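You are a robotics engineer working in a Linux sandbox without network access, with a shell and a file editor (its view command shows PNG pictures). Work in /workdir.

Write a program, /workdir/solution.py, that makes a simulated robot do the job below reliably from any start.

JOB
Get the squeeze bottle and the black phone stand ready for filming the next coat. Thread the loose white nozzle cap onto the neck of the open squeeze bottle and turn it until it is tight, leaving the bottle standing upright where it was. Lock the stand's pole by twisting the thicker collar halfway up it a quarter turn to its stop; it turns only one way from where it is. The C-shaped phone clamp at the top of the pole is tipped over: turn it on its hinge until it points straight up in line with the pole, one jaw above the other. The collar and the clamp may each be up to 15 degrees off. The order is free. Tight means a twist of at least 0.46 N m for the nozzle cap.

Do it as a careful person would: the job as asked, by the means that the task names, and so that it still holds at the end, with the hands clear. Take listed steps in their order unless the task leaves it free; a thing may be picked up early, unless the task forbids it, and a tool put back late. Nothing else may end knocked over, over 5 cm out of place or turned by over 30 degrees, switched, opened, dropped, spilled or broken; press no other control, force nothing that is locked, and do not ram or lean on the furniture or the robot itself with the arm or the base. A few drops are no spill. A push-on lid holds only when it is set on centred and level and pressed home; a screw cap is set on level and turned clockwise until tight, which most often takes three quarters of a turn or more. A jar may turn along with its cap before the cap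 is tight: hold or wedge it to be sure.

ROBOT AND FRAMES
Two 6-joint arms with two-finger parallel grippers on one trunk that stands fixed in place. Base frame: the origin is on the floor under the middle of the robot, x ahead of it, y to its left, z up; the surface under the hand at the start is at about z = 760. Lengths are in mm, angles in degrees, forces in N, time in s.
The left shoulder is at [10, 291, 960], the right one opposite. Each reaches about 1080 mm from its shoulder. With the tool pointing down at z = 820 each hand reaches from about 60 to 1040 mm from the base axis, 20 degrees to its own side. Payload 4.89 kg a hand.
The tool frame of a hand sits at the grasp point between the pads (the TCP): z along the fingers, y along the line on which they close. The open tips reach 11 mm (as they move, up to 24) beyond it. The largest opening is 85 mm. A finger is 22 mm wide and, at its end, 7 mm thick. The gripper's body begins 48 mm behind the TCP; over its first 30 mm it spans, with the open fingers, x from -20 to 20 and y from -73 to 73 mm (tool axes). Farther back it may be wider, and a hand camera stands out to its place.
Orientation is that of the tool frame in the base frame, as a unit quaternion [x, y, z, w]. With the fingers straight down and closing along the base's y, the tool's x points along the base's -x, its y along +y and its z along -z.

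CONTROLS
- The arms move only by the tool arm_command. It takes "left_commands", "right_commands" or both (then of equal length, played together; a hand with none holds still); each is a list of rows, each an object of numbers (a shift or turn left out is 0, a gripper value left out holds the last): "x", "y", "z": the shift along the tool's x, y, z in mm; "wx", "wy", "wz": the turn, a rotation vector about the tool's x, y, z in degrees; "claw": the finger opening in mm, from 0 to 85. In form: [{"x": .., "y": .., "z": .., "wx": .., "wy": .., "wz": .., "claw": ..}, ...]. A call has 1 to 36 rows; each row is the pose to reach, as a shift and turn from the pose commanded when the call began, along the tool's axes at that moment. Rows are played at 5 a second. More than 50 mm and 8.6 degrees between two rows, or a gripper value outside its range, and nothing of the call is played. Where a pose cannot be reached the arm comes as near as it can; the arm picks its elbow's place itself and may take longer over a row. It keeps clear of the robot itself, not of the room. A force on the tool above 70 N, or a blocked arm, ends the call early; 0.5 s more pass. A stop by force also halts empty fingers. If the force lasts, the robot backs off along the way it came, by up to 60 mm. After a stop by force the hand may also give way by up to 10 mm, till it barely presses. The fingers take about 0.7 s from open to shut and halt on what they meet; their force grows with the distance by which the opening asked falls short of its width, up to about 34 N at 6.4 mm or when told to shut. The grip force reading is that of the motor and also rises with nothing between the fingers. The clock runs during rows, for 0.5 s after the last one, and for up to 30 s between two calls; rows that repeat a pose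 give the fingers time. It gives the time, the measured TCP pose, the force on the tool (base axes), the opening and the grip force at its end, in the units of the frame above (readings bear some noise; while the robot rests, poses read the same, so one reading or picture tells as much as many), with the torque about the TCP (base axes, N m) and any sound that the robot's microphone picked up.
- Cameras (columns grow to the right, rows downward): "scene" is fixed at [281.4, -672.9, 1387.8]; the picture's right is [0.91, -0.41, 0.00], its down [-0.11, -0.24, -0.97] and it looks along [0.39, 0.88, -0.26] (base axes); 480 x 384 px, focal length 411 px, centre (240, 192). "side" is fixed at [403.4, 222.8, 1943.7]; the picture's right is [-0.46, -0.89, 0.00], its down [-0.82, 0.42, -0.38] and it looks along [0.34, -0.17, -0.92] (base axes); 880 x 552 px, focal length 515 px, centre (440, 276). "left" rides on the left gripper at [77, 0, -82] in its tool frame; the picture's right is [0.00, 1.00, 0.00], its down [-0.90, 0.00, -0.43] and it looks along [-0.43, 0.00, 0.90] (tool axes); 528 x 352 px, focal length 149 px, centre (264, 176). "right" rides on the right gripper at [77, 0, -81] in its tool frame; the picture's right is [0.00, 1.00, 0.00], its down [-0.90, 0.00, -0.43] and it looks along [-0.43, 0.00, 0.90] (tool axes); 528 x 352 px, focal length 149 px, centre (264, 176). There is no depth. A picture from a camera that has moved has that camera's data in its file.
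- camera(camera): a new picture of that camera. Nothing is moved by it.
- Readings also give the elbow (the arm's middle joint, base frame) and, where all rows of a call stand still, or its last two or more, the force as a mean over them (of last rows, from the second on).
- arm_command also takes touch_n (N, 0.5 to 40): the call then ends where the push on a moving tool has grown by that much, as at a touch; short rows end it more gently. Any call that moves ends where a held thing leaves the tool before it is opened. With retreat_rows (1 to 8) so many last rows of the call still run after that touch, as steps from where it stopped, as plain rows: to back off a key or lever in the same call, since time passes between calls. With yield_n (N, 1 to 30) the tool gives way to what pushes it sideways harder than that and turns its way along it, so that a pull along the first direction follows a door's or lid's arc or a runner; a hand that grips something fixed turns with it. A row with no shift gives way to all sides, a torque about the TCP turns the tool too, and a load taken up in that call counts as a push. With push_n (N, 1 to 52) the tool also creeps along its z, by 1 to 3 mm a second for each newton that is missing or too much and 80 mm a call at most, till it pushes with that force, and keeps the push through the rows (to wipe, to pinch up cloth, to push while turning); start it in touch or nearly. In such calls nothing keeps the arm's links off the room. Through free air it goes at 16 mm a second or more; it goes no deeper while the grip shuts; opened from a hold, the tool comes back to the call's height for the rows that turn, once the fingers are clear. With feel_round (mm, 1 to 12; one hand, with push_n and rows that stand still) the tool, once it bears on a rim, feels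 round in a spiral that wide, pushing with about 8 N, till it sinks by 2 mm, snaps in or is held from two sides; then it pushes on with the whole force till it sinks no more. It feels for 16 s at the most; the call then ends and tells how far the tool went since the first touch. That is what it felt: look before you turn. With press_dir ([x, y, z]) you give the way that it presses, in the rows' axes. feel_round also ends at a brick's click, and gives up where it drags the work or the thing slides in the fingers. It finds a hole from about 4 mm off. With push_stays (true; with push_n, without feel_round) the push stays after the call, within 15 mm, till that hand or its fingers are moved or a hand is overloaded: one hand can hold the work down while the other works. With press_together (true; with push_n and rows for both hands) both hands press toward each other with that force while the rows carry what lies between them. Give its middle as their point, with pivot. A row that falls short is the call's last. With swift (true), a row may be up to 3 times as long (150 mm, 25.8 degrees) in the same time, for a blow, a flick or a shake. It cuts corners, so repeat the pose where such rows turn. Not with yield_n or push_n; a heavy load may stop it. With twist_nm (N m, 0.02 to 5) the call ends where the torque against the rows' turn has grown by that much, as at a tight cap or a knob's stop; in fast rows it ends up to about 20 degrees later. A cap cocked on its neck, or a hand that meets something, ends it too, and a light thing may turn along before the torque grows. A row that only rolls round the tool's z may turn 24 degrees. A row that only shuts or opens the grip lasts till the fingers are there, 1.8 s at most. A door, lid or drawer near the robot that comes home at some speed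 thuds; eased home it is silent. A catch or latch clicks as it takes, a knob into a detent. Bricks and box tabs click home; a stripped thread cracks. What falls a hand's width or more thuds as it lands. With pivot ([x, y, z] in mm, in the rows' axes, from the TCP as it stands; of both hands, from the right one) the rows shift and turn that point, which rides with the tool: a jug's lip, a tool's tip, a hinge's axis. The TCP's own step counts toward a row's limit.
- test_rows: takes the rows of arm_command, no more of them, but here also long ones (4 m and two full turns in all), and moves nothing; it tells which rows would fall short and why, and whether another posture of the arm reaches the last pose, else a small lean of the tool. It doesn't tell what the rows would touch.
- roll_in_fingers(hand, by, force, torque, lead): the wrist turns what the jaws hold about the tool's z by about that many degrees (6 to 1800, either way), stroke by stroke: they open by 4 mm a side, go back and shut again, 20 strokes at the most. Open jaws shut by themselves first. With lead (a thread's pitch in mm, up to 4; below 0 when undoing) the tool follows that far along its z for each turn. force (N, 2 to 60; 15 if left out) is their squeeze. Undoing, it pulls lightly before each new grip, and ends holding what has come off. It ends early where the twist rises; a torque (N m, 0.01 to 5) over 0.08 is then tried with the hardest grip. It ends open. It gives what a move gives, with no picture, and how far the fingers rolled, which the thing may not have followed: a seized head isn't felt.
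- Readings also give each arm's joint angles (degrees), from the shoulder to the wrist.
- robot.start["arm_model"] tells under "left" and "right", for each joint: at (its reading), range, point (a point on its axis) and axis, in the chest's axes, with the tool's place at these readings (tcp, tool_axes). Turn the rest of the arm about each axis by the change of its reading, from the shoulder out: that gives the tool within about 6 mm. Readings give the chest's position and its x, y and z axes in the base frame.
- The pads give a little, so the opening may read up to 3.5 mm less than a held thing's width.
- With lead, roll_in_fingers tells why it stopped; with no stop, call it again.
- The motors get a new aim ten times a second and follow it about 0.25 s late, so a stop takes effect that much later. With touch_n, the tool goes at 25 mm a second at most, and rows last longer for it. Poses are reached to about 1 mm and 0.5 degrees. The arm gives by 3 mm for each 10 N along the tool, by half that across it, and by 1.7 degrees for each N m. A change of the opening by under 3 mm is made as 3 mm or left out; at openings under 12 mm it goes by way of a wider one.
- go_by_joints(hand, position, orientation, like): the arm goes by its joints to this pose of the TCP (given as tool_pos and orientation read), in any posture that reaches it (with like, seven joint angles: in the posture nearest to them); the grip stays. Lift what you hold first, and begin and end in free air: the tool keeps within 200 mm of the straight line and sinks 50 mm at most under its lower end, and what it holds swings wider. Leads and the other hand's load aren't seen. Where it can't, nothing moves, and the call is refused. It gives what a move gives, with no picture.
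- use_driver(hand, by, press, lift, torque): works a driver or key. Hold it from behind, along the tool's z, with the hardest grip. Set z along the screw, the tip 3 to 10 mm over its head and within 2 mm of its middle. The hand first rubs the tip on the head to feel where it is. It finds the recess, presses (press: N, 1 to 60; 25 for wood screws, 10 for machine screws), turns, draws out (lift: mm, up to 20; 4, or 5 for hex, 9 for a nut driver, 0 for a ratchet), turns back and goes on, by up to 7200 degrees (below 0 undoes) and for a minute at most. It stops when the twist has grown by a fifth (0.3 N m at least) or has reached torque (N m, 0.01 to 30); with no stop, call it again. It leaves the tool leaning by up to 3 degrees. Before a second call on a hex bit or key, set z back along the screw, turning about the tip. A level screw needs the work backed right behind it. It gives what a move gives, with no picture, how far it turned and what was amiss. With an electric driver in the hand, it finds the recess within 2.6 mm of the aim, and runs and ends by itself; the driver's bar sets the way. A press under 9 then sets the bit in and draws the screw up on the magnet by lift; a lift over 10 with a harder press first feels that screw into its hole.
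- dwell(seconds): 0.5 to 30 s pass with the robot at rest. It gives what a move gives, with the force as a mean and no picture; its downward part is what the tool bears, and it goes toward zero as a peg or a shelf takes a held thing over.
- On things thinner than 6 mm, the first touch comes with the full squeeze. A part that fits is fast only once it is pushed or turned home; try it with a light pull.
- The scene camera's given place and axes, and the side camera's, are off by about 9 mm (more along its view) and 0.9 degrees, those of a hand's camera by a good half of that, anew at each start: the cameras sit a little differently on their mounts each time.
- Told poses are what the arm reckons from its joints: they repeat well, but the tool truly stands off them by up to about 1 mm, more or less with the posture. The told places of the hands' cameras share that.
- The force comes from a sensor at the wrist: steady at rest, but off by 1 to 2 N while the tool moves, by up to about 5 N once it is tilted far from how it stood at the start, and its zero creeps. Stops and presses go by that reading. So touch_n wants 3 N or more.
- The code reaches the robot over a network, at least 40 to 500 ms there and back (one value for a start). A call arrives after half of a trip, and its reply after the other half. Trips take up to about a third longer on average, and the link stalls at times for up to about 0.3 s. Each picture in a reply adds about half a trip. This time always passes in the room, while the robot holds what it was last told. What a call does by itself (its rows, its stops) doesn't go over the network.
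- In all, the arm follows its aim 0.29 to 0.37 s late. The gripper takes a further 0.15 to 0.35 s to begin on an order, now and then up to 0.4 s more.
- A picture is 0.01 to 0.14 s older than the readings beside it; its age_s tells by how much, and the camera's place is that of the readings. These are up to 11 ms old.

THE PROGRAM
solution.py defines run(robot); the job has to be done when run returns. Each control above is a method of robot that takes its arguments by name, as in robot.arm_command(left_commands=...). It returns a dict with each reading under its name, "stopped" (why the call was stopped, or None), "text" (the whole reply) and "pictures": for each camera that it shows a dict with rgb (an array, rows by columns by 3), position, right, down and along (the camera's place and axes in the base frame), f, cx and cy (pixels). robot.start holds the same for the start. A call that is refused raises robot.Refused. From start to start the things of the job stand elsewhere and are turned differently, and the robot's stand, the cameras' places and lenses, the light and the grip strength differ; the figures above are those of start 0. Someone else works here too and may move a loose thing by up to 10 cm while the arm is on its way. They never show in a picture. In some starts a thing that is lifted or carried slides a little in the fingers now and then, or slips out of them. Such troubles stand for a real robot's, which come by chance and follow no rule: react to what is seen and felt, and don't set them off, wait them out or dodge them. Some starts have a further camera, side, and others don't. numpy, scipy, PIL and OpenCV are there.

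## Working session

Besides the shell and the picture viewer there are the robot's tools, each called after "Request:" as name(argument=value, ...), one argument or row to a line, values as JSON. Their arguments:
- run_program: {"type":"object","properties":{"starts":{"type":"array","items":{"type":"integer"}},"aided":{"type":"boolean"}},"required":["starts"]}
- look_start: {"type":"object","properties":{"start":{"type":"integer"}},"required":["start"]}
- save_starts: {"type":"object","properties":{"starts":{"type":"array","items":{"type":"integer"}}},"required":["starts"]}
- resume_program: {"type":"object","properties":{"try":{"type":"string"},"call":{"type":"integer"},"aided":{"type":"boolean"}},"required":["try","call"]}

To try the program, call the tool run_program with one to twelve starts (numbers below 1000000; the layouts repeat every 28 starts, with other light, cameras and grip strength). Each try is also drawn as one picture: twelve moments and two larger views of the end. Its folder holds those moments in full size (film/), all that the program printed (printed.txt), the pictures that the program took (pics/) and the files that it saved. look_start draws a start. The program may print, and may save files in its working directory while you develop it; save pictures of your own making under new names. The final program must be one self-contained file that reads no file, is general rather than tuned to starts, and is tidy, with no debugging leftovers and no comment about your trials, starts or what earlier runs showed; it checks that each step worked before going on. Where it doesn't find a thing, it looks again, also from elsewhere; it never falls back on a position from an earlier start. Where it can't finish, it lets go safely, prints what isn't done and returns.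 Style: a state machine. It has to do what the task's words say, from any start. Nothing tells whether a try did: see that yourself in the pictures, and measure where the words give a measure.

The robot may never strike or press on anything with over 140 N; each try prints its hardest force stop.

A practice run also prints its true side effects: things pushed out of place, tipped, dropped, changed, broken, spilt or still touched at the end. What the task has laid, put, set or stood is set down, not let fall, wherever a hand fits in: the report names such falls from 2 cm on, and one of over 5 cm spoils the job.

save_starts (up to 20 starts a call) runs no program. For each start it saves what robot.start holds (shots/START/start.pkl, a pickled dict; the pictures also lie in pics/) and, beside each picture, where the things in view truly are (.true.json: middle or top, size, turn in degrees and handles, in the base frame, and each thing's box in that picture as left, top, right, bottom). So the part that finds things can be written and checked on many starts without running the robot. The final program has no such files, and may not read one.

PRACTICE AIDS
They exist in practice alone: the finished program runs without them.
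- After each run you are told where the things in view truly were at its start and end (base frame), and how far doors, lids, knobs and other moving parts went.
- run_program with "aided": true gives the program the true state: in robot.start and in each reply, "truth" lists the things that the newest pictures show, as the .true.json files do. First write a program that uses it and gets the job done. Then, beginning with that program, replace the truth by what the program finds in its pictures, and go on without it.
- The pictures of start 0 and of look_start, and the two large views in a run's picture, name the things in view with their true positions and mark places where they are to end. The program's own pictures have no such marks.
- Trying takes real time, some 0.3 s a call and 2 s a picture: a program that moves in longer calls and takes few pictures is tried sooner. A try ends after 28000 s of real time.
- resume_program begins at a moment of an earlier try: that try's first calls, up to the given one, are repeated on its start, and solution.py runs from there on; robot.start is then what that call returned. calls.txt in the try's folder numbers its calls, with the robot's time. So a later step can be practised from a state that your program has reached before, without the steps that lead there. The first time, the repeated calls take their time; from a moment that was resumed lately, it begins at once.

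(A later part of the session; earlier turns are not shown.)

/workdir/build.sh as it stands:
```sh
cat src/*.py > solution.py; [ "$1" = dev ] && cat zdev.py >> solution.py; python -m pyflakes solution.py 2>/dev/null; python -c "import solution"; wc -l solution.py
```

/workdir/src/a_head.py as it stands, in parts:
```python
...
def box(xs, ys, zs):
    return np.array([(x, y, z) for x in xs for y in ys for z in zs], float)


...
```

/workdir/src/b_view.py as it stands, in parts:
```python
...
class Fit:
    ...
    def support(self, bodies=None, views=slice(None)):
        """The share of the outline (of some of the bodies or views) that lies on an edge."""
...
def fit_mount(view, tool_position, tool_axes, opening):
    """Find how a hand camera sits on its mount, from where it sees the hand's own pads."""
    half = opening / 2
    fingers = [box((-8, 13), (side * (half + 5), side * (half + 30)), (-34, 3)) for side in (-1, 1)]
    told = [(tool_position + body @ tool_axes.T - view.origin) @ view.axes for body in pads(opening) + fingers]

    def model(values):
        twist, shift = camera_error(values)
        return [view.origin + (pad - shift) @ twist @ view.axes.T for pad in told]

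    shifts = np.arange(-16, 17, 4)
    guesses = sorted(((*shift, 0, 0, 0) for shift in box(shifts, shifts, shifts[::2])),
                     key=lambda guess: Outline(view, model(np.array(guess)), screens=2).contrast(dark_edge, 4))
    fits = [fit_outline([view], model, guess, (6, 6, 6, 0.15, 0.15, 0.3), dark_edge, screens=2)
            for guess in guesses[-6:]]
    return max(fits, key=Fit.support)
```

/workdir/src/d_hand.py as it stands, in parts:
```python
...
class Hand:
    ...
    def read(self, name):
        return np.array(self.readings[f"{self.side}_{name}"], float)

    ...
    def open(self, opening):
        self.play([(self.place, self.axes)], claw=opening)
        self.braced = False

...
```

```bash
cd /workdir && cat src/c_things.py
```

```text
# ---------------------------------------------------------------------------------------------
# Finding the things
# ---------------------------------------------------------------------------------------------

def search(views, pairs, strength, centre, reach, count=3):
    """The likeliest places on the table for a thing, best first, each with its rating.

    The thing is described by pairs of spots just inside and outside of its silhouette, given as
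    (sideways, away, up) from its foot as a camera faces it.
    """
    places = grid(centre, reach, 5.0)
    spots = np.array(pairs, float)
    rating = np.zeros(places.shape[:2])
    for view in views:
        away = (places - view.origin) * (1, 1, 0)
        away /= np.linalg.norm(away, axis=-1, keepdims=True) + 1e-6
        facing = np.stack([np.cross(UP, away), away, np.broadcast_to(UP, away.shape)], -2)
        inside, outside = (view.project(places[:, :, None] + spots[:, k] @ facing) for k in (0, 1))
        seen = view.shows(inside) & view.shows(outside)
        score = np.where(seen, np.clip(strength(view, inside, outside), 0, 1), 0.4).mean(-1)
        rating += np.log(score + 0.05) / len(views)
    rating = ndimage.gaussian_filter(np.exp(rating), 1.0)
    peaks = rating == ndimage.maximum_filter(rating, 9)
    return [(places[peaks][k], rating[peaks][k]) for k in np.argsort(-rating[peaks])[:count]]


def best_fit(fits, least):
    """The fit that the pictures bear out best, if the newest one does so well enough."""
    return max((fit for fit in fits if fit.support(views=slice(1)) >= least), key=Fit.support, default=None)


# The cap: a skirt with a cone, the nozzle, and a small stopper that sticks out on a tether.
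CAP_WIDTH = 43.0
CAP_PAIRS = [(11 * heading(a) + 14 * UP, 35 * heading(a) + (8 + 14 * heading(a)[1]) * UP)
             for a in range(0, 360, 36)]
CAP_BODIES = [lathe((21.2, 0), (21.2, 14), (5, 26)), lathe((4.5, 25), (2.3, 55), sides=8),
              np.vstack([box((22,), (-4, 4), (36, 42)), box((32,), (-4, 4), (42, 48))])]


def white_edge(view, inside, outside):
    tint = np.hypot(sample(view.red, inside), sample(view.yellow, inside))
    white = np.clip((sample(view.light, inside) - 0.15) / 0.2, 0, 1) * np.clip((0.14 - tint) / 0.05, 0, 1)
    return white * fall(view.light, inside, outside) / 0.2


def shaded_edge(view, inside, outside):
    """The edge of a white thing against a ground that may be darker or lighter."""
    pale = np.clip((sample(view.light, inside) - 0.15) / 0.15, 0, 1)
    return pale * abs(fall(view.light, inside, outside)) / 0.08


def find_cap(views, hints, centre, reach):
    """The cap's foot on the table and the heading of its tether, or None."""
    def model(values):
        return [at(values, TABLE_Z) + body for body in CAP_BODIES[:2]]

    fit = best_fit([fit_outline(views, model, place[:2], (15, 15), white_edge)
                    for place, _ in search(views + hints, CAP_PAIRS, white_edge, centre, reach)], 0.7)
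    if fit is None:
        return None
    foot = at(fit.values, TABLE_Z)
    yaws = np.arange(0, 360, 3)
    ring = sample(views[0].light, views[0].project(foot + 42 * UP + 28 * np.array([heading(a) for a in yaws])))
    standing_out = ndimage.gaussian_filter1d(ring, 2, mode="wrap") - ndimage.median_filter(ring, 21, mode="wrap")
    return foot, float(yaws[abs(standing_out).argmax()])


@dataclass
class Hold:
    """How the cap sits in the fingers: its foot in the tool frame, and its tilt about the tool's y."""
    foot: np.ndarray
    tilt: float = 0.0


def find_hold(view, tool_position, tool_axes, hold, tether):
    def model(values):
        axes = turn((0, 1, 0), 180 + values[3]) @ turn(UP, values[4])
        return [tool_position + (values[:3] + body @ axes.T) @ tool_axes.T for body in CAP_BODIES]

    fit = best_fit([fit_outline([view], model, [*(hold.foot + (shift, 0, 0)), hold.tilt + tilt, tether],
                                (4, 1, 3, 5, 10), shaded_edge, reaches=(6, 4, 2.5, 2.5))
                    for shift, tilt in ((0, 0), (-5, 0), (5, 0), (0, -10), (0, 10))], 0.6)
    return fit and Hold(fit.values[:3] * (1, 0, 1), fit.values[3])


# The bottle is clear: what shows is its cream-coloured liquid and, from near, a seam round its wall.
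BOTTLE_WIDTH = 61.0
SEAM_Z, NECK_Z = TABLE_Z + 131, TABLE_Z + 163
BOTTLE_PAIRS = ([((side * 14, 0, z), (side * 42, 0, z)) for side in (-1, 1) for z in range(10, 115, 25)]
                + [((0, -26, 11), (0, -40, 0)), ((0, 18, 112), (0, 34, 126))] * 3)
LIQUID = lathe((27, 2), (29.7, 6), (29.7, 113.5), sides=32)
SEAM = lathe((30, 0), sides=48)


def cream_step(view, inside, outside):
    yellow = sample(view.yellow, inside)
    creamy = (np.clip((sample(view.light, inside) - 0.1) / 0.15, 0, 1)
              * np.clip((0.07 - abs(sample(view.red, inside) - 0.01)) / 0.025, 0, 1)
              * np.clip(np.minimum((yellow + 0.005) / 0.02, (0.19 - yellow) / 0.05), 0, 1))
    step = (yellow - sample(view.yellow, outside)) / 0.02
    return creamy * np.sign(step) * np.minimum(abs(step), np.sqrt(abs(step)))


def cream_edge(view, inside, outside):
    """Colour tells which edge is the liquid's; brightness, being sharper, tells just where it is."""
    step, closer = cream_step(view, inside, outside), (outside - inside) / 4
    sharp = abs(fall(view.light, inside + closer, outside - closer)) / 0.06
    return step + np.clip(step + 0.3, 0, 1) * np.minimum(sharp, 1.5)


def bright_line(view, inside, outside):
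    beside = np.maximum(sample(view.light, inside), sample(view.light, outside))
    return (sample(view.light, (inside + outside) / 2) - beside) / 0.03


def find_bottle(views, hints, centre, reach):
    """The foot of the upright bottle, or None."""
    for place, _ in search(views + hints, BOTTLE_PAIRS, cream_step, centre, reach):
        away = unit((place - views[0].origin)[:2])
        fit = best_fit([fit_outline(views, lambda values: [at(values, TABLE_Z) + LIQUID], place[:2] + shift * away,
                                    (15, 15), cream_edge, gap=2) for shift in (-20, -5, 10)], 0.6)
        if fit:
            return at(fit.values, TABLE_Z)
    return None


def find_seam(view, near):
    """The foot of the bottle between the fingers, told more exactly by its seam, or None."""
    away = unit((near - view.origin) * (1, 1, 0))
    fit = best_fit([fit_outline([view], lambda values: [values + SEAM], at(near + shift * away, SEAM_Z), (8, 8, 1),
                                bright_line, reaches=(10, 6, 3, 2.5), gap=2) for shift in (-10, -5, 0, 5, 10)], 0.5)
    return fit and at(fit.values, TABLE_Z)


# The stand: base, pole, collar, pole, neck and hinge from the collar's middle; the clamp from the hinge.
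COLLAR_Z = TABLE_Z + 211
COLLAR_WIDTH = 34.5
CLAMP_WIDTH = 38.0
HINGE = 215 * UP
STAND_PAIRS = ([((0, 0, z), (side * 30, 0, z)) for side in (-1, 1) for z in range(80, 400, 45)]
               + [((side * 55, 0, 10), (side * 100, 0, 0)) for side in (-1, 1)])
POLE_BODIES = [lathe((80, -210), (80, -201), (20, -190), sides=32), lathe((13.9, -195), (13.9, -37)),
               lathe((16.8, -37), (16.8, 37)), lathe((13, 37), (13, 191.5)),
               lathe((7.5, 191), (7.5, 210), sides=8),
               HINGE + lathe((9, -14), (12, -4), (12, 7), sides=12)[:, [0, 2, 1]]]
CLAMP_BODIES = [box((-16.2, 16.2), (8, 14), (-6, 75.5)), box((-16.2, 16.2), (8, 34), (-6, 1)),
                box((-16.2, 16.2), (7, 33), (65, 75.5))]


class Stand:
    """The stand's place, its pole's lean, the heading that its clamp tips toward, and by how much."""

    def __init__(self, values):
        self.values = np.array(values, float)
        x, y, lean_x, lean_y, self.yaw, self.tip = values
        self.axes = Rotation.from_rotvec([-lean_y, lean_x, 0], degrees=True).as_matrix() @ turn(UP, self.yaw)
        self.clamp_axes = self.axes @ turn((0, 1, 0), self.tip)
        self.collar = np.array([x, y, COLLAR_Z])
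        self.hinge = self.collar + self.axes @ HINGE

    def bodies(self):
        return ([self.collar + body @ self.axes.T for body in POLE_BODIES]
                + [self.hinge + body @ self.clamp_axes.T for body in CLAMP_BODIES])


def find_pole(views, hints, centre, reach):
    """The stand as far as its base and pole tell, or None."""
    fit = best_fit([fit_outline(views, lambda values: Stand([*values, 0, 0]).bodies()[:4],
                                (*place[:2], 0, 0), (15, 15, 0.7, 0.7), dark_edge)
                    for place, _ in search(views + hints, STAND_PAIRS, dark_edge, centre, reach)], 0.55)
    return fit and Stand([*fit.values, 0, 0])


def find_clamp(views, pole):
    """The whole stand, with its clamp's heading and tip, or None."""
    clamp = len(POLE_BODIES) + np.arange(len(CLAMP_BODIES))

    def contrast(values):
        return sum(Outline(view, Stand(values).bodies()).contrast(dark_edge, 2.5, clamp) for view in views)

    guesses = [(*pole.values[:4], yaw, tip) for yaw in range(-180, 180, 20) for tip in range(-100, 101, 25)]
    fits = [fit_outline(views, lambda values: Stand(values).bodies(), guess, (3, 3, 0.5, 0.5, 20, 20), dark_edge)
            for guess in sorted(guesses, key=contrast)[-4:]]
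    fit = max(fits, key=lambda each: each.support(clamp))
    return Stand(fit.values) if fit.support(clamp) >= 0.65 else None
```

```bash
cd /workdir && cat src/d_hand.py src/e_job.py; cat zdev.py; cat dev.py; cat sm.py pr.sh
```

```text
# ---------------------------------------------------------------------------------------------
# The hands
# ---------------------------------------------------------------------------------------------

class Stuck(Exception):
    """A part of the job cannot be finished."""


class Hand:
    """One arm with its gripper and camera.  Both hands share one dict of the latest readings."""

    def __init__(self, robot, side, readings):
        self.robot, self.side, self.readings = robot, side, readings
        self.mount = np.zeros(6)
        self.braced = False  # While it grips a standing thing, the hand is sprung off its aim.
        self.place, self.axes = self.pose()

    def read(self, name):
        return np.array(self.readings[f"{self.side}_{name}"], float)

    def pose(self):
        return self.read("tool_pos"), Rotation.from_quat(self.read("orientation")).as_matrix()

    def opening(self):
        return float(self.read("gripper_width"))

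    def holds(self, width):
        return width - 5 < self.opening() < width + 3 and self.read("grip_force") > 8

    def play(self, poses, claw=None, **options):
        """Go through poses in the base frame; True unless the call was stopped on the way."""
        for first in range(0, len(poses), 36):
            batch, rows = poses[first:first + 36], []
            for place, axes in batch:
                twist = Rotation.from_matrix(self.axes.T @ axes).as_rotvec(degrees=True)
                row = dict(zip(("x", "y", "z", "wx", "wy", "wz"), [*(place - self.place) @ self.axes, *twist]))
                if claw is not None:
                    row["claw"] = claw
                rows.append({name: round(float(value), 3) for name, value in row.items()})
            self.readings.update(self.robot.arm_command(**{f"{self.side}_commands": rows}, **options))
            stopped = self.readings["stopped"]
            keeps_aim = self.braced and not stopped and "push_n" not in options
            self.place, self.axes = batch[-1] if keeps_aim else self.pose()
            if stopped:
                return False
        return True

    def try_move(self, place, axes=None, step=35.0, **options):
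        """Move in a straight line, easing in and out; True if the hand got there."""
        axes = self.axes if axes is None else axes
        shift = np.asarray(place, float) - self.place
        twist = Rotation.from_matrix(self.axes.T @ axes).as_rotvec()
        count = max(1, math.ceil(1.25 * max(norm(shift) / step, math.degrees(norm(twist)) / 8)))
        shares = [(t + t * t * (3 - 2 * t)) / 2 for t in np.arange(1, count + 1) / count] + [1.0]
        poses = [(self.place + s * shift, self.axes @ Rotation.from_rotvec(s * twist).as_matrix()) for s in shares]
        return self.play(poses, **options) and norm(self.pose()[0] - place) < 8

    def move(self, place, axes=None, **options):
        if not self.try_move(place, axes, **options):
            raise Stuck(f"the {self.side} hand could not reach {np.round(place)}")

    def back_off(self, distance, **options):
        self.move(self.place - distance * self.axes[:, 2], step=20, **options)

    def swing(self, point, axis, angle, step, rest=0, **options):
        """Turn about a line; gives how far the hand truly turned, and whether it was stopped."""
        count = math.ceil(abs(angle) / step)
        before = self.pose()[1]
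        turns = [turn(axis, angle * min(k / count, 1)) for k in range(1, count + rest + 1)]
        through = self.play([(point + t @ (self.place - point), t @ self.axes) for t in turns], **options)
        turned = Rotation.from_matrix(self.pose()[1] @ before.T).as_rotvec(degrees=True) @ unit(axis)
        return angle / 2 + wrap(turned - angle / 2), not through

    def grip(self, width):
        """Shut the fingers; True if they met something of that width."""
        self.braced = True
        self.play([(self.place, self.axes)], claw=0)
        return self.holds(width)

    def open(self, opening):
        self.play([(self.place, self.axes)], claw=opening)
        self.braced = False

    def flip_wrist(self, place, yaw):
        """Take the posture in which the hand is level with its camera on top."""
        self.readings.update(self.robot.go_by_joints(
            hand=self.side, position=[float(value) for value in place], like=[0, 0, 0, 110, 20, -55, 0],
            orientation=Rotation.from_matrix(level(yaw)).as_quat().tolist()))
        self.place, self.axes = self.pose()
        if self.readings["stopped"]:
            raise Stuck(f"the {self.side} arm was stopped while it changed posture")

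    def picture(self):
        return self.robot.camera(camera=self.side)["pictures"][self.side]

    def look(self, picture=None):
        view = View(picture or self.picture())
        twist, shift = camera_error(self.mount)
        view.origin, view.axes = view.origin + view.axes @ shift, view.axes @ twist
        place, axes = self.pose()
        view.hide([place + body @ axes.T for body in gripper(self.opening())])
        return view

    def calibrate(self, place, yaws):
        """Hold the pads up against the pale wall and fit the camera's mount; gives the view."""
        fits = []
        for yaw in yaws:
            self.move(place, overhand(yaw, 45))
            picture = self.picture()
            fits.append(fit_mount(View(picture), *self.pose(), self.opening()))
            if fits[-1].support() > 0.8:
                break
        self.mount = max(fits, key=Fit.support).values
        return self.look(picture)


# ---------------------------------------------------------------------------------------------
# The state machine
# ---------------------------------------------------------------------------------------------

WORK_CENTRE, WORK_REACH = (700, 80), (380, 400)


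class State(Enum):
    FIND_CAP = auto()
    PICK_CAP = auto()
    LIFT_CAP = auto()
    FIND_BOTTLE = auto()
    HOLD_BOTTLE = auto()
    SEAT_CAP = auto()
    SCREW_CAP = auto()
    REGRIP_CAP = auto()
    TIGHTEN_CAP = auto()
    RELEASE_BOTTLE = auto()
    FACE_STAND = auto()
    FIND_STAND = auto()
    VIEW_STAND = auto()
    HOLD_COLLAR = auto()
    HOLD_CLAMP = auto()
    RAISE_CLAMP = auto()
    LOCK_COLLAR = auto()
    RELEASE_STAND = auto()
    DONE = auto()


class Part:
    """One part of the job.  Each state is the method of that name, which gives the next state."""
    first = State.DONE
    most_visits = 7

    def __init__(self, robot, left, right, overview):
        self.robot, self.left, self.right, self.overview = robot, left, right, overview
        self.visits = Counter()
        self.state = self.first

    def run(self):
        try:
            while self.state is not State.DONE:
                self.visits[self.state] += 1
                if self.visits[self.state] > self.most_visits:
                    raise Stuck("too many attempts")
                self.state = getattr(self, self.state.name.lower())()
        except (Stuck, self.robot.Refused) as trouble:
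            print(f"Not done: {self.left_to_do()} ({self.state.name}: {trouble}).")
            self.let_go()

    def look_for(self, name, find, hand, lookouts):
        """Look from one place after another till the thing is found; a new search begins elsewhere."""
        first = (self.visits[self.state] - 1) % len(lookouts)
        views = []
        for place, axes in lookouts[first:] + lookouts[:first]:
            hand.move(place, axes)
            views.insert(0, hand.look())
            for hints in (views[1:] + self.overview, views[1:]):
                found = find(views[:1], hints, WORK_CENTRE, WORK_REACH)
                if found is not None:
                    return found
        raise Stuck(f"the {name} was not found")


class Capping(Part):
    """The left hand screws the cap on from above while the right hand holds the bottle."""
    first = State.FIND_CAP
    CAP_LOOKOUTS = [((x, y, 1020), overhand(yaw)) for x, y, yaw in
                    ((490, 40, 0), (480, 220, 30), (600, 120, 0), (400, -20, 60))]
    BOTTLE_LOOKOUTS = [((x, y, 1020), level(yaw, 10)) for x, y, yaw in
                       ((450, -20, 35), (430, 120, 15), (560, -100, 55))]
    CARRY_Z = 1010.0
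    GRIP_DEPTH = 24.5  # From the grasp point down to the cap's foot.
    BOTTLE_YAW, BOTTLE_GRIP_Z = 30.0, 850.0
    STROKE_START, STROKE_END = 90.0, -90.0  # The camera swings round on the robot's side.
    TIGHT, TIGHT_ENOUGH = 0.7, 0.52

    def __init__(self, *shared):
        super().__init__(*shared)
        self.cap = self.tether = self.hold = self.bottle = None
        self.on_neck = False
        self.turned = self.seat_z = self.free_twist = 0.0

    def left_to_do(self):
        return "the nozzle cap is not known to be tight on the bottle"

    def let_go(self):
        if self.left.holds(CAP_WIDTH) and not self.on_neck:
            self.left.move(at(self.left.place, self.CARRY_Z))
            self.clear_right()
            self.left.move(*self.pose_for_cap(at(self.cap, self.CARRY_Z), self.left_yaw()))
            self.left.move(*self.pose_for_cap(at(self.cap, TABLE_Z + 30), self.left_yaw()))
            self.left.try_move(self.left.place - 34 * UP, step=3, touch_n=4)
        self.clear_left()
        self.clear_right()

    def clear_left(self):
        self.left.open(56)
        self.left.move(at(self.left.place, max(self.left.place[2], self.CARRY_Z + 20)), step=20)

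    def clear_right(self):
        if self.right.place[2] < self.BOTTLE_GRIP_Z + 50:
            self.right.open(85)
            self.right.move(self.before_bottle(100, self.BOTTLE_GRIP_Z), step=20)
        self.right.move(at(self.right.place, 1020))
        self.right.move((450, -220, 1100), level(30))

    def left_yaw(self):
        return yaw_of(self.left.axes[:, 1] @ turn(UP, 90))

    def cap_foot(self):
        place, axes = self.left.pose()
        return place + axes @ self.hold.foot

    def pose_for_cap(self, foot, yaw):
        """The left hand's pose that has the held cap level, with its foot at the given point."""
        axes = overhand(yaw) @ turn((0, 1, 0), -self.hold.tilt)
        return foot - axes @ self.hold.foot, axes

    def before_bottle(self, distance, z):
        return at(self.bottle, z) - distance * heading(self.BOTTLE_YAW)

    def carry(self, place, axes=None, **options):
        """Move the cap; False if it is no longer in the fingers."""
        self.left.braced = False
        if self.left.try_move(place, axes, **options):
            return self.left.holds(CAP_WIDTH)
        if self.left.grip(CAP_WIDTH):
            raise Stuck("the cap could not be carried on")
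        return False

    def check_hold(self):
        """See how the cap sits in the fingers now."""
        self.left.look()

    def find_cap(self):
        self.clear_right()
        self.left.open(85)
        self.left.move(at(self.left.place, 1020))
        self.cap, _ = self.look_for("nozzle cap", find_cap, self.left, self.CAP_LOOKOUTS)
        return State.PICK_CAP

    def pick_cap(self):
        # With the camera straight above, the tether stands clear of the cap whichever way it points.
        self.left.move(at(self.cap, 890) + 65 * heading(45), overhand(45), claw=85)
        above = self.left.look()
        found = find_cap([above], [], self.cap, 140)
        if found is None:
            return State.FIND_CAP
        expected, (self.cap, tether) = self.cap, found
        if norm(self.cap - expected) > 30:
            return State.PICK_CAP

        yaw = 50 + wrap(tether + 14 - 50, 180)
        self.left.move(at(self.cap, 840), overhand(yaw))
        found = find_cap([self.left.look()], [], self.cap, 140)
        if found is None:
            return State.FIND_CAP
        expected, self.cap = self.cap, found[0]
        if norm(self.cap - expected) > 8:
            return State.PICK_CAP

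        self.hold, self.tether = Hold(self.GRIP_DEPTH * UP), tether - yaw
        self.left.open(66)
        if self.left.try_move(*self.pose_for_cap(self.cap, yaw), step=6, touch_n=5) and self.left.grip(CAP_WIDTH):
            return State.LIFT_CAP
        self.left.open(66)
        self.left.back_off(60)
        return State.PICK_CAP

    def lift_cap(self):
        self.check_hold()
        if self.carry(at(self.left.place, self.CARRY_Z), step=25) and self.carry((420, 460, self.CARRY_Z), overhand(self.STROKE_START)):
            self.check_hold()
            return State.FIND_BOTTLE
        return State.FIND_CAP

    def find_bottle(self):
        self.right.move(at(self.right.place, 1020))
        self.bottle = self.look_for("bottle", find_bottle, self.right, self.BOTTLE_LOOKOUTS)
        return State.HOLD_BOTTLE

    def hold_bottle(self):
        views = []
        for distance, z in ((150, 980), (150, self.BOTTLE_GRIP_Z), (85, self.BOTTLE_GRIP_Z)):
            self.right.move(self.before_bottle(distance, z), level(self.BOTTLE_YAW))
            views.insert(0, self.right.look())
            found = find_bottle(views[:1], [], self.bottle, 140)
            if found is None or norm(found - self.bottle) > (30 if len(views) == 1 else 15):
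                self.right.move(self.before_bottle(150, 980))
                if found is None:
                    return State.FIND_BOTTLE
                self.bottle = found
                return State.HOLD_BOTTLE
            closer = find_bottle(views, [], found, 5)
            self.bottle = found if closer is None else closer
        if self.right.try_move(at(self.bottle, self.BOTTLE_GRIP_Z), step=6, touch_n=6) and self.right.grip(BOTTLE_WIDTH):
            place, axes = self.right.pose()
            seen = find_seam(self.right.look(), place)
            ahead = 0.0 if seen is None else (seen - at(place, TABLE_Z)) @ heading(self.BOTTLE_YAW)
            self.bottle = at(place + ahead * axes[:, 2], TABLE_Z)
            return State.SEAT_CAP
        self.right.open(85)
        self.right.move(self.before_bottle(100, self.BOTTLE_GRIP_Z), step=20)
        return State.HOLD_BOTTLE

    def seat_cap(self):
        if not self.carry(*self.pose_for_cap(at(self.bottle, NECK_Z + 55), self.STROKE_START)):
            return State.FIND_CAP
        self.check_hold()
        if not self.carry(*self.pose_for_cap(at(self.bottle, NECK_Z + 12), self.STROKE_START), step=15):
            return State.FIND_CAP
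        self.check_hold()
        self.right.look()
        if not self.carry(*self.pose_for_cap(at(self.bottle, NECK_Z + 6), self.STROKE_START), step=5):
            return State.FIND_CAP
        self.free_twist = self.left.read("wrist_torque")[2]
        touched = not self.left.try_move(self.left.place - 22 * UP, step=2, touch_n=4)
        if touched and self.cap_foot()[2] > NECK_Z - 5:
            self.left.play([(self.left.place, self.left.axes)] * 3, push_n=6, feel_round=6, press_dir=self.downward())
        if not self.left.holds(CAP_WIDTH):
            return State.FIND_CAP
        if touched and self.cap_foot()[2] <= NECK_Z - 5:
            self.on_neck, self.turned, self.seat_z = True, 0.0, self.cap_foot()[2]
            return State.SCREW_CAP
        return State.SEAT_CAP

    def downward(self):
        return (-UP @ self.left.axes).tolist()

    def screw_cap(self):
        if self.left_yaw() < self.STROKE_END + 25:
            return State.REGRIP_CAP
        self.left.braced = True
        turned, stopped = self.left.swing(self.cap_foot(), -UP, self.left_yaw() - self.STROKE_END, 8,
                                          push_n=5, press_dir=self.downward(), twist_nm=0.2)
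        self.turned += turned
        return State.TIGHTEN_CAP if stopped else State.SCREW_CAP

    def regrip_cap(self):
        """Go back by half a turn above the tether, so that it lies between the fingers again."""
        foot, yaw = self.cap_foot(), self.left_yaw()
        self.hold = Hold(self.GRIP_DEPTH * UP)
        self.left.open(56)
        self.left.move(self.left.place + 55 * UP, step=20)
        self.left.swing(foot, UP, 180, 8)
        self.left.move(*self.pose_for_cap(foot + 50 * UP, yaw + 180))
        self.left.try_move(*self.pose_for_cap(foot, yaw + 180), step=6, touch_n=6)
        if not self.left.grip(CAP_WIDTH):
            raise Stuck("the cap was not there to take again")
        return State.SCREW_CAP

    def tighten_cap(self):
        most = 0.0
        for _ in range(12):
            self.turned += self.left.swing(self.cap_foot(), -UP, 4, 2, rest=2)[0]
            most = max(most, self.left.read("wrist_torque")[2] - self.free_twist)
            if most >= self.TIGHT:
                break
        if most < self.TIGHT_ENOUGH:
            return State.SCREW_CAP
        print(f"The cap is tight: {most:.2f} N m after {self.turned:.0f} degrees, {self.seat_z - self.cap_foot()[2]:.1f} mm down.")
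        return State.RELEASE_BOTTLE

    def release_bottle(self):
        self.let_go()
        return State.DONE


class Rigging(Part):
    """The right hand holds and twists the collar; the left hand holds and raises the clamp."""
    first = State.FACE_STAND
    LOOKOUTS = [((x, y, 1130), level(yaw)) for x, y, yaw in ((560, -130, 30), (500, 40, 10), (620, -220, 45))]
    COLLAR_YAW, COLLAR_PITCH, COLLAR_STROKE = 55.0, 15.0, 35.0
    CLAMP_YAW = -50.0
    UPRIGHT = 7.0

    def __init__(self, *shared):
        super().__init__(*shared)
        self.stand = None
        self.raised = self.locked = False
        self.sense, self.turned = -1, 0.0

    def left_to_do(self):
        return " and ".join(text for text, done in (("the collar is not locked", self.locked),
                                                    ("the clamp is not known to be upright", self.raised)) if not done)

    def let_go(self):
        near = [hand for hand in (self.right, self.left)
                if self.stand and norm((hand.place - self.stand.collar)[:2]) < 80]
        for hand in near:
            hand.open(62)
        for hand in near:
            hand.back_off(90)

    def collar_pose(self, distance=0.0, behind=0.0):
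        axes = level(self.COLLAR_YAW - behind, self.COLLAR_PITCH)
        return self.stand.collar + 12 * UP - distance * axes[:, 2], axes

    def clamp_pose(self, distance):
        """The pads take the edges of the clamp's plate, coming in aslant past its jaws."""
        _, across, along = self.stand.clamp_axes.T
        side = math.copysign(1, self.stand.tip)
        slant = side * wrap(yaw_of(side * self.stand.axes[:, 0]) - self.CLAMP_YAW)
        slant = math.radians(math.copysign(np.clip(abs(slant), 50, 130), slant))
        axes = frame(along * math.cos(slant) - across * math.sin(slant), along)
        return self.stand.hinge + 30 * along + 11 * across - distance * axes[:, 2], axes

    def face_stand(self):
        self.left.move((450, 380, 1200), overhand(0), claw=85)
        self.left.flip_wrist((560, 280, 1180), -45)
        return State.FIND_STAND

    def find_stand(self):
        self.stand = self.look_for("stand", find_pole, self.right, self.LOOKOUTS)
        return State.VIEW_STAND

    def view_stand(self):
        self.right.move(self.stand.collar - 200 * heading(50) + 150 * UP, level(50), claw=85)
        self.left.move(self.stand.collar - 220 * heading(-45) + 170 * UP, level(-45), claw=85)
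        views = [self.right.look(), self.left.look()]
        pole = find_pole(views, [], self.stand.collar, 140)
        stand = pole and find_clamp(views, pole)
        if stand is None:
            return State.FIND_STAND
        expected, self.stand = self.stand, stand
        if norm(stand.collar - expected.collar) > 40:
            return State.VIEW_STAND
        self.raised = abs(stand.tip) < self.UPRIGHT
        if self.raised and self.locked:
            print(f"The collar is at its stop after {self.turned:.0f} degrees, and the clamp is {abs(stand.tip):.0f} degrees off the pole.")
            return State.DONE
        return State.HOLD_COLLAR

    def hold_collar(self):
        self.right.move(*self.collar_pose(150))
        for distance in (150, 75):
            self.right.move(*self.collar_pose(distance))
            pole = find_pole([self.right.look()], [], self.stand.collar, 140)
            if pole is None or norm(pole.collar - self.stand.collar) > 10:
                self.right.back_off(170 - distance)
                self.stand = pole or self.stand
                return State.VIEW_STAND
        if self.right.try_move(*self.collar_pose(), step=6, touch_n=6) and self.right.grip(COLLAR_WIDTH):
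            return State.HOLD_CLAMP
        return State.RELEASE_STAND

    def hold_clamp(self):
        self.left.move(*self.clamp_pose(90))
        if self.left.try_move(*self.clamp_pose(3), claw=62, step=6, touch_n=6) and self.left.grip(CLAMP_WIDTH):
            return State.LOCK_COLLAR if self.raised else State.RAISE_CLAMP
        return State.RELEASE_STAND

    def raise_clamp(self):
        axis = -math.copysign(1, self.stand.tip) * self.stand.axes[:, 1]
        self.left.swing(self.stand.hinge, axis, abs(self.stand.tip) + 1, 3, twist_nm=0.6)
        if self.locked or not self.left.holds(CLAMP_WIDTH):
            return State.RELEASE_STAND
        return State.LOCK_COLLAR

    def lock_collar(self):
        turned, stopped = self.right.swing(self.stand.collar, self.sense * self.stand.axes[:, 2], self.COLLAR_STROKE, 2, twist_nm=0.5)
        self.turned += turned
        if stopped and self.turned > 78:
            self.locked = True
            return State.RELEASE_STAND
        if stopped and self.turned < 12 and self.sense < 0:
            self.sense, self.turned = 1, 0.0
        self.right.open(60)
        self.right.move(*self.collar_pose(behind=self.COLLAR_STROKE if self.sense > 0 else 0))
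        return State.LOCK_COLLAR if self.right.grip(COLLAR_WIDTH) else State.RELEASE_STAND

    def release_stand(self):
        self.let_go()
        return State.VIEW_STAND


def run(robot):
    readings = dict(robot.start)
    left, right = Hand(robot, "left", readings), Hand(robot, "right", readings)
    try:
        overview = [View(robot.start["pictures"]["scene"]),
                    left.calibrate((450, 260, 1100), (-20, -5, -35)),
                    right.calibrate((450, -200, 1100), (30, 15, 45))]
        right.flip_wrist((450, -220, 1100), 30)
        for part in (Capping, Rigging):
            part(robot, left, right, overview).run()
    except (Stuck, robot.Refused) as trouble:
        print(f"The rest of the job is not done: {trouble}.")


import pickle as _pk, builtins as _b, time as _t, traceback as _tb
np.set_printoptions(precision=1,suppress=True,linewidth=250)
def _log(*a):
    with open('log.txt','a') as f: f.write(' '.join(map(str,a)).replace(', ',',').replace('.0,',',').replace('.0]',']')+'\n')
def print(*a): _log('PRINT',*a); _b.print(*a)
class _Proxy:
    def __init__(s,r):
        s.r=r;s.start=r.start;s.Refused=r.Refused;s.last=r.start;s.n=0;s.calls=0;s.T={t['name']:t for t in r.start.get('truth') or []};s.state='CAL'
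        _pk.dump(r.start,open('start.pkl','wb'))
    def camera(s,camera):
        r=s.r.camera(camera=camera);s.n+=1;s.calls+=1
        s.T.update({t['name']:t for t in r.get('truth') or []});T=s.T
        name=f'{s.n:02d}_{camera[0]}_{s.state}'
        _pk.dump(dict(r['pictures'][camera],state={k:v for k,v in s.last.items() if k not in('pictures','truth')},truth=dict(T),mount=_H[camera].mount if camera in _H else None),open(name+'.pkl','wb'))
        _log('PIC',name,[(T[k]['centre'],T[k].get('yaw'),T[k].get('tilt')) for k in('nozzle cap','squeeze bottle') if k in T],[(T[k]['pivot'],T[k]['now']) for k in('stand twist clutch','phone holder') if k in T])
        return r
    def __getattr__(s,n):
        def f(**k):
            l=s.last=getattr(s.r,n)(**k);s.calls+=1
            h=k.get('hand') or ('left' if 'left_commands' in k else 'right');o='left' if h=='right' else 'right'
            extra=[x[:150] for x in l['text'].split('\n') if not x.startswith(('left','right','time','chest'))]
            _log('  ',s.calls,h[0],l['time'],l[h+'_tool_pos'],'F',l[h+'_force'],'T',l[h+'_wrist_torque'],'w',l[h+'_gripper_width'],l[h+'_grip_force'],'q',[round(a) for a in l[h+'_joint angles']],'| o',l[o+'_force'],l[o+'_wrist_torque'][2],l[o+'_gripper_width'],extra or '')
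            return l
        return f
_H={}
def _wrapfind(n):
    g=globals()[n]
    def f(*a,**k):
        t=_t.process_time();r=g(*a,**k)
        _log('FIND',n,getattr(r,'values',r),round(r.support(),2) if isinstance(r,Fit) else '',_S[:],'%.1fs'%(_t.process_time()-t));_S.clear();return r
    globals()[n]=f
_S=[];_bf=best_fit
def best_fit(fits,least):
    _S.extend(round(float(f.support(views=slice(1))),2) for f in fits);return _bf(fits,least)
for _n in [n for n in list(globals()) if n.startswith('find_') or n=='fit_mount']: _wrapfind(_n)
_run=run
def run(robot):
    p=_Proxy(robot);hi=Hand.__init__
    def init(s,r,side,*a): hi(s,r,side,*a);_H[side]=s
    Hand.__init__=init
    def wrapstate(c,n):
        g=getattr(c,n)
        def f(s): p.state=n;_log('STATE',n);return g(s)
        setattr(c,n,f)
    for c in Part.__subclasses__():
        for st in State:
            if hasattr(c,st.name.lower()): wrapstate(c,st.name.lower())
    try: _run(p)
    except Exception: _log(_tb.format_exc());raise
import glob,sys,time
exec(''.join(open(f).read() for f in sorted(glob.glob('/workdir/src/*.py'))))
from util import pk,load,truth,bgr,mont,lastrun,pickle,json,os
np.set_printoptions(precision=2,suppress=True,linewidth=200)
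def tool(p,h): s=p['state'];return np.array(s[h+'_tool_pos']),Rotation.from_quat(s[h+'_orientation']).as_matrix(),s[h+'_gripper_width']
def draw(view,line=None,bodies=None,c=None,r=None,size=400,g=.7):
    if line is None: line=Outline(view,bodies)
    if c is None:
        lo,hi=(line.pixels.min(0),line.pixels.max(0)) if len(line.pixels) else (np.zeros(2),np.array([528,352]));c=(lo+hi)/2;r=r or max(hi-lo)/2+8
    s=size/(2*r);M=np.array([[s,0,size/2-s*c[0]],[0,s,size/2-s*c[1]]])
    a=255*(view.rgb[:,:,::-1]/255)**g; a[...,0]+=30*(1-view.clear)
    im=cv2.warpAffine(np.clip(a,0,255).astype(np.uint8),M,(size,size),flags=cv2.INTER_CUBIC)
    for q,w,o in zip(line.pixels,line.weight,line.offset):
        cv2.circle(im,tuple(np.round(M@[*q,1]).astype(int)),1,(0,255,0) if w>.3 and abs(o)<1.5 else (0,0,255),-1)
    return im
_m={}
def view9(s,n):
    r=f'runs/009_start{s}';H={'l':'left','r':'right'}[n[0]]
    if (s,H) not in _m:
        fs=[]
        for m in(['l_up1','l_stand2'] if H=='left' else['r_stand3','r_bot2']):
            p=pk(m,r);fs.append(fit_mount(View(p),*tool(p,H)))
        _m[s,H]=max(fs,key=Fit.support).values
    p=pk(n,r);v=View(p);tw,sh=camera_error(_m[s,H]);v.origin=v.origin+v.axes@sh;v.axes=v.axes@tw
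    P,R,w=tool(p,H);v.hide([P+b@R.T for b in gripper(w)]);v.truth=p['truth'];v.tool=(P,R,w);return v
def vw(f):
    p=pickle.load(open(f,'rb'));H={'l':'left','r':'right'}[os.path.basename(f).split('_')[1]]
    v=View(p);tw,sh=camera_error(p['mount']);v.origin=v.origin+v.axes@sh;v.axes=v.axes@tw
    P,R,w=tool(p,H);v.hide([P+b@R.T for b in gripper(w)]);v.truth=p['truth'];v.tool=(P,R,w);v.name=f;return v
def fl(run,pat): return sorted(glob.glob(f'{run}/{pat}.pkl'))
import sys,glob,re
for r in sorted(glob.glob(f'/workdir/runs/{int(sys.argv[1]):03d}_*'),key=lambda s:int(s.split('start')[1])):
    L=open(r+'/log.txt').read().split('\n')
    st=[l.split()[1] for l in L if l.startswith('STATE')]
    ab=[''.join(w[:2] if i==0 else w[:3].title() for i,w in enumerate(x.split('_'))) for x in st]
    print(r.split('/')[-1],' '.join(ab),'FEEL'*sum('since the first touch' in l for l in L))
    print('    ',' '.join(re.sub(r'The |is |degrees|at its stop |and the ','',l[6:]) for l in L if l.startswith('PRINT')),[l for l in L if 'Error' in l] or '')
cat $(ls -d runs/* | sort -V | tail -${1:-1} | head -1)/log.txt
```

```bash
cd /workdir && python - <<'E'
import re
p='src/b_view.py';s=open(p).read()
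s=s.replace("box(shifts, shifts, shifts[::2]))","box(shifts, shifts, np.arange(-24, 25, 8)))")
open(p,'w').write(s)
p='src/d_hand.py';s=open(p).read()
s=s.replace("fits[-1].support() > 0.8:","fits[-1].support() > 0.84:")
open(p,'w').write(s)
E
sh build.sh dev; cat util.py | head -40
```

```text
1035 solution.py
import json,glob,pickle,numpy as np,cv2
from mont import mont
def load(s): return pickle.load(open(f'/workdir/shots/{s}/start.pkl','rb'))
def truth(s):
    th={}
    for f in glob.glob(f'/workdir/shots/{s}/pics/*.true.json'):
        for t in json.load(open(f))['things']: th[t['name']]=t
    return th
def proj(p,X):
    d=np.asarray(X,float)-np.asarray(p['position'])
    z=d@np.asarray(p['along'])
    return np.stack([p['cx']+p['f']*(d@np.asarray(p['right']))/z,p['cy']+p['f']*(d@np.asarray(p['down']))/z],-1)
def crop(p,X,r,size=320,gamma=1):
    u,v=proj(p,X); z=(np.asarray(X)-p['position'])@p['along']; h=r*p['f']/z
    s=size/(2*h)
    M=np.array([[s,0,size/2-s*u],[0,s,size/2-s*v]])
    im=cv2.warpAffine(p['rgb'][:,:,::-1].copy(),M,(size,size),flags=cv2.INTER_CUBIC)
    if gamma!=1: im=(255*(im/255.)**gamma).astype(np.uint8)
    return im
def ray(p,u,v):
    d=np.asarray(p['along'])+(u-p['cx'])/p['f']*np.asarray(p['right'])+(v-p['cy'])/p['f']*np.asarray(p['down'])
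    return d/np.linalg.norm(d)
def onz(p,u,v,z):
    d=ray(p,u,v);o=np.asarray(p['position']);return o+d*(z-o[2])/d[2]
def ortho(p,z,x0,x1,y0,y1,res=1.0):
    xs=np.arange(x1,x0,-res);ys=np.arange(y1,y0,-res)
    X,Y=np.meshgrid(xs,ys,indexing='ij')
    uv=proj(p,np.stack([X,Y,np.full_like(X,z)],-1)).astype(np.float32)
    return cv2.remap(p['rgb'][:,:,::-1].copy(),uv[...,0],uv[...,1],cv2.INTER_LINEAR)
import os
def lastrun(k=-1): return sorted(glob.glob('/workdir/runs/*'),key=lambda s:int(os.path.basename(s).split('_')[0]))[k]
def pk(n,run=None): return pickle.load(open(f'{run or lastrun()}/{n}.pkl','rb'))
def bgr(p,g=1): return (255*(p['rgb'][:,:,::-1]/255.)**g).astype(np.uint8).copy()
```

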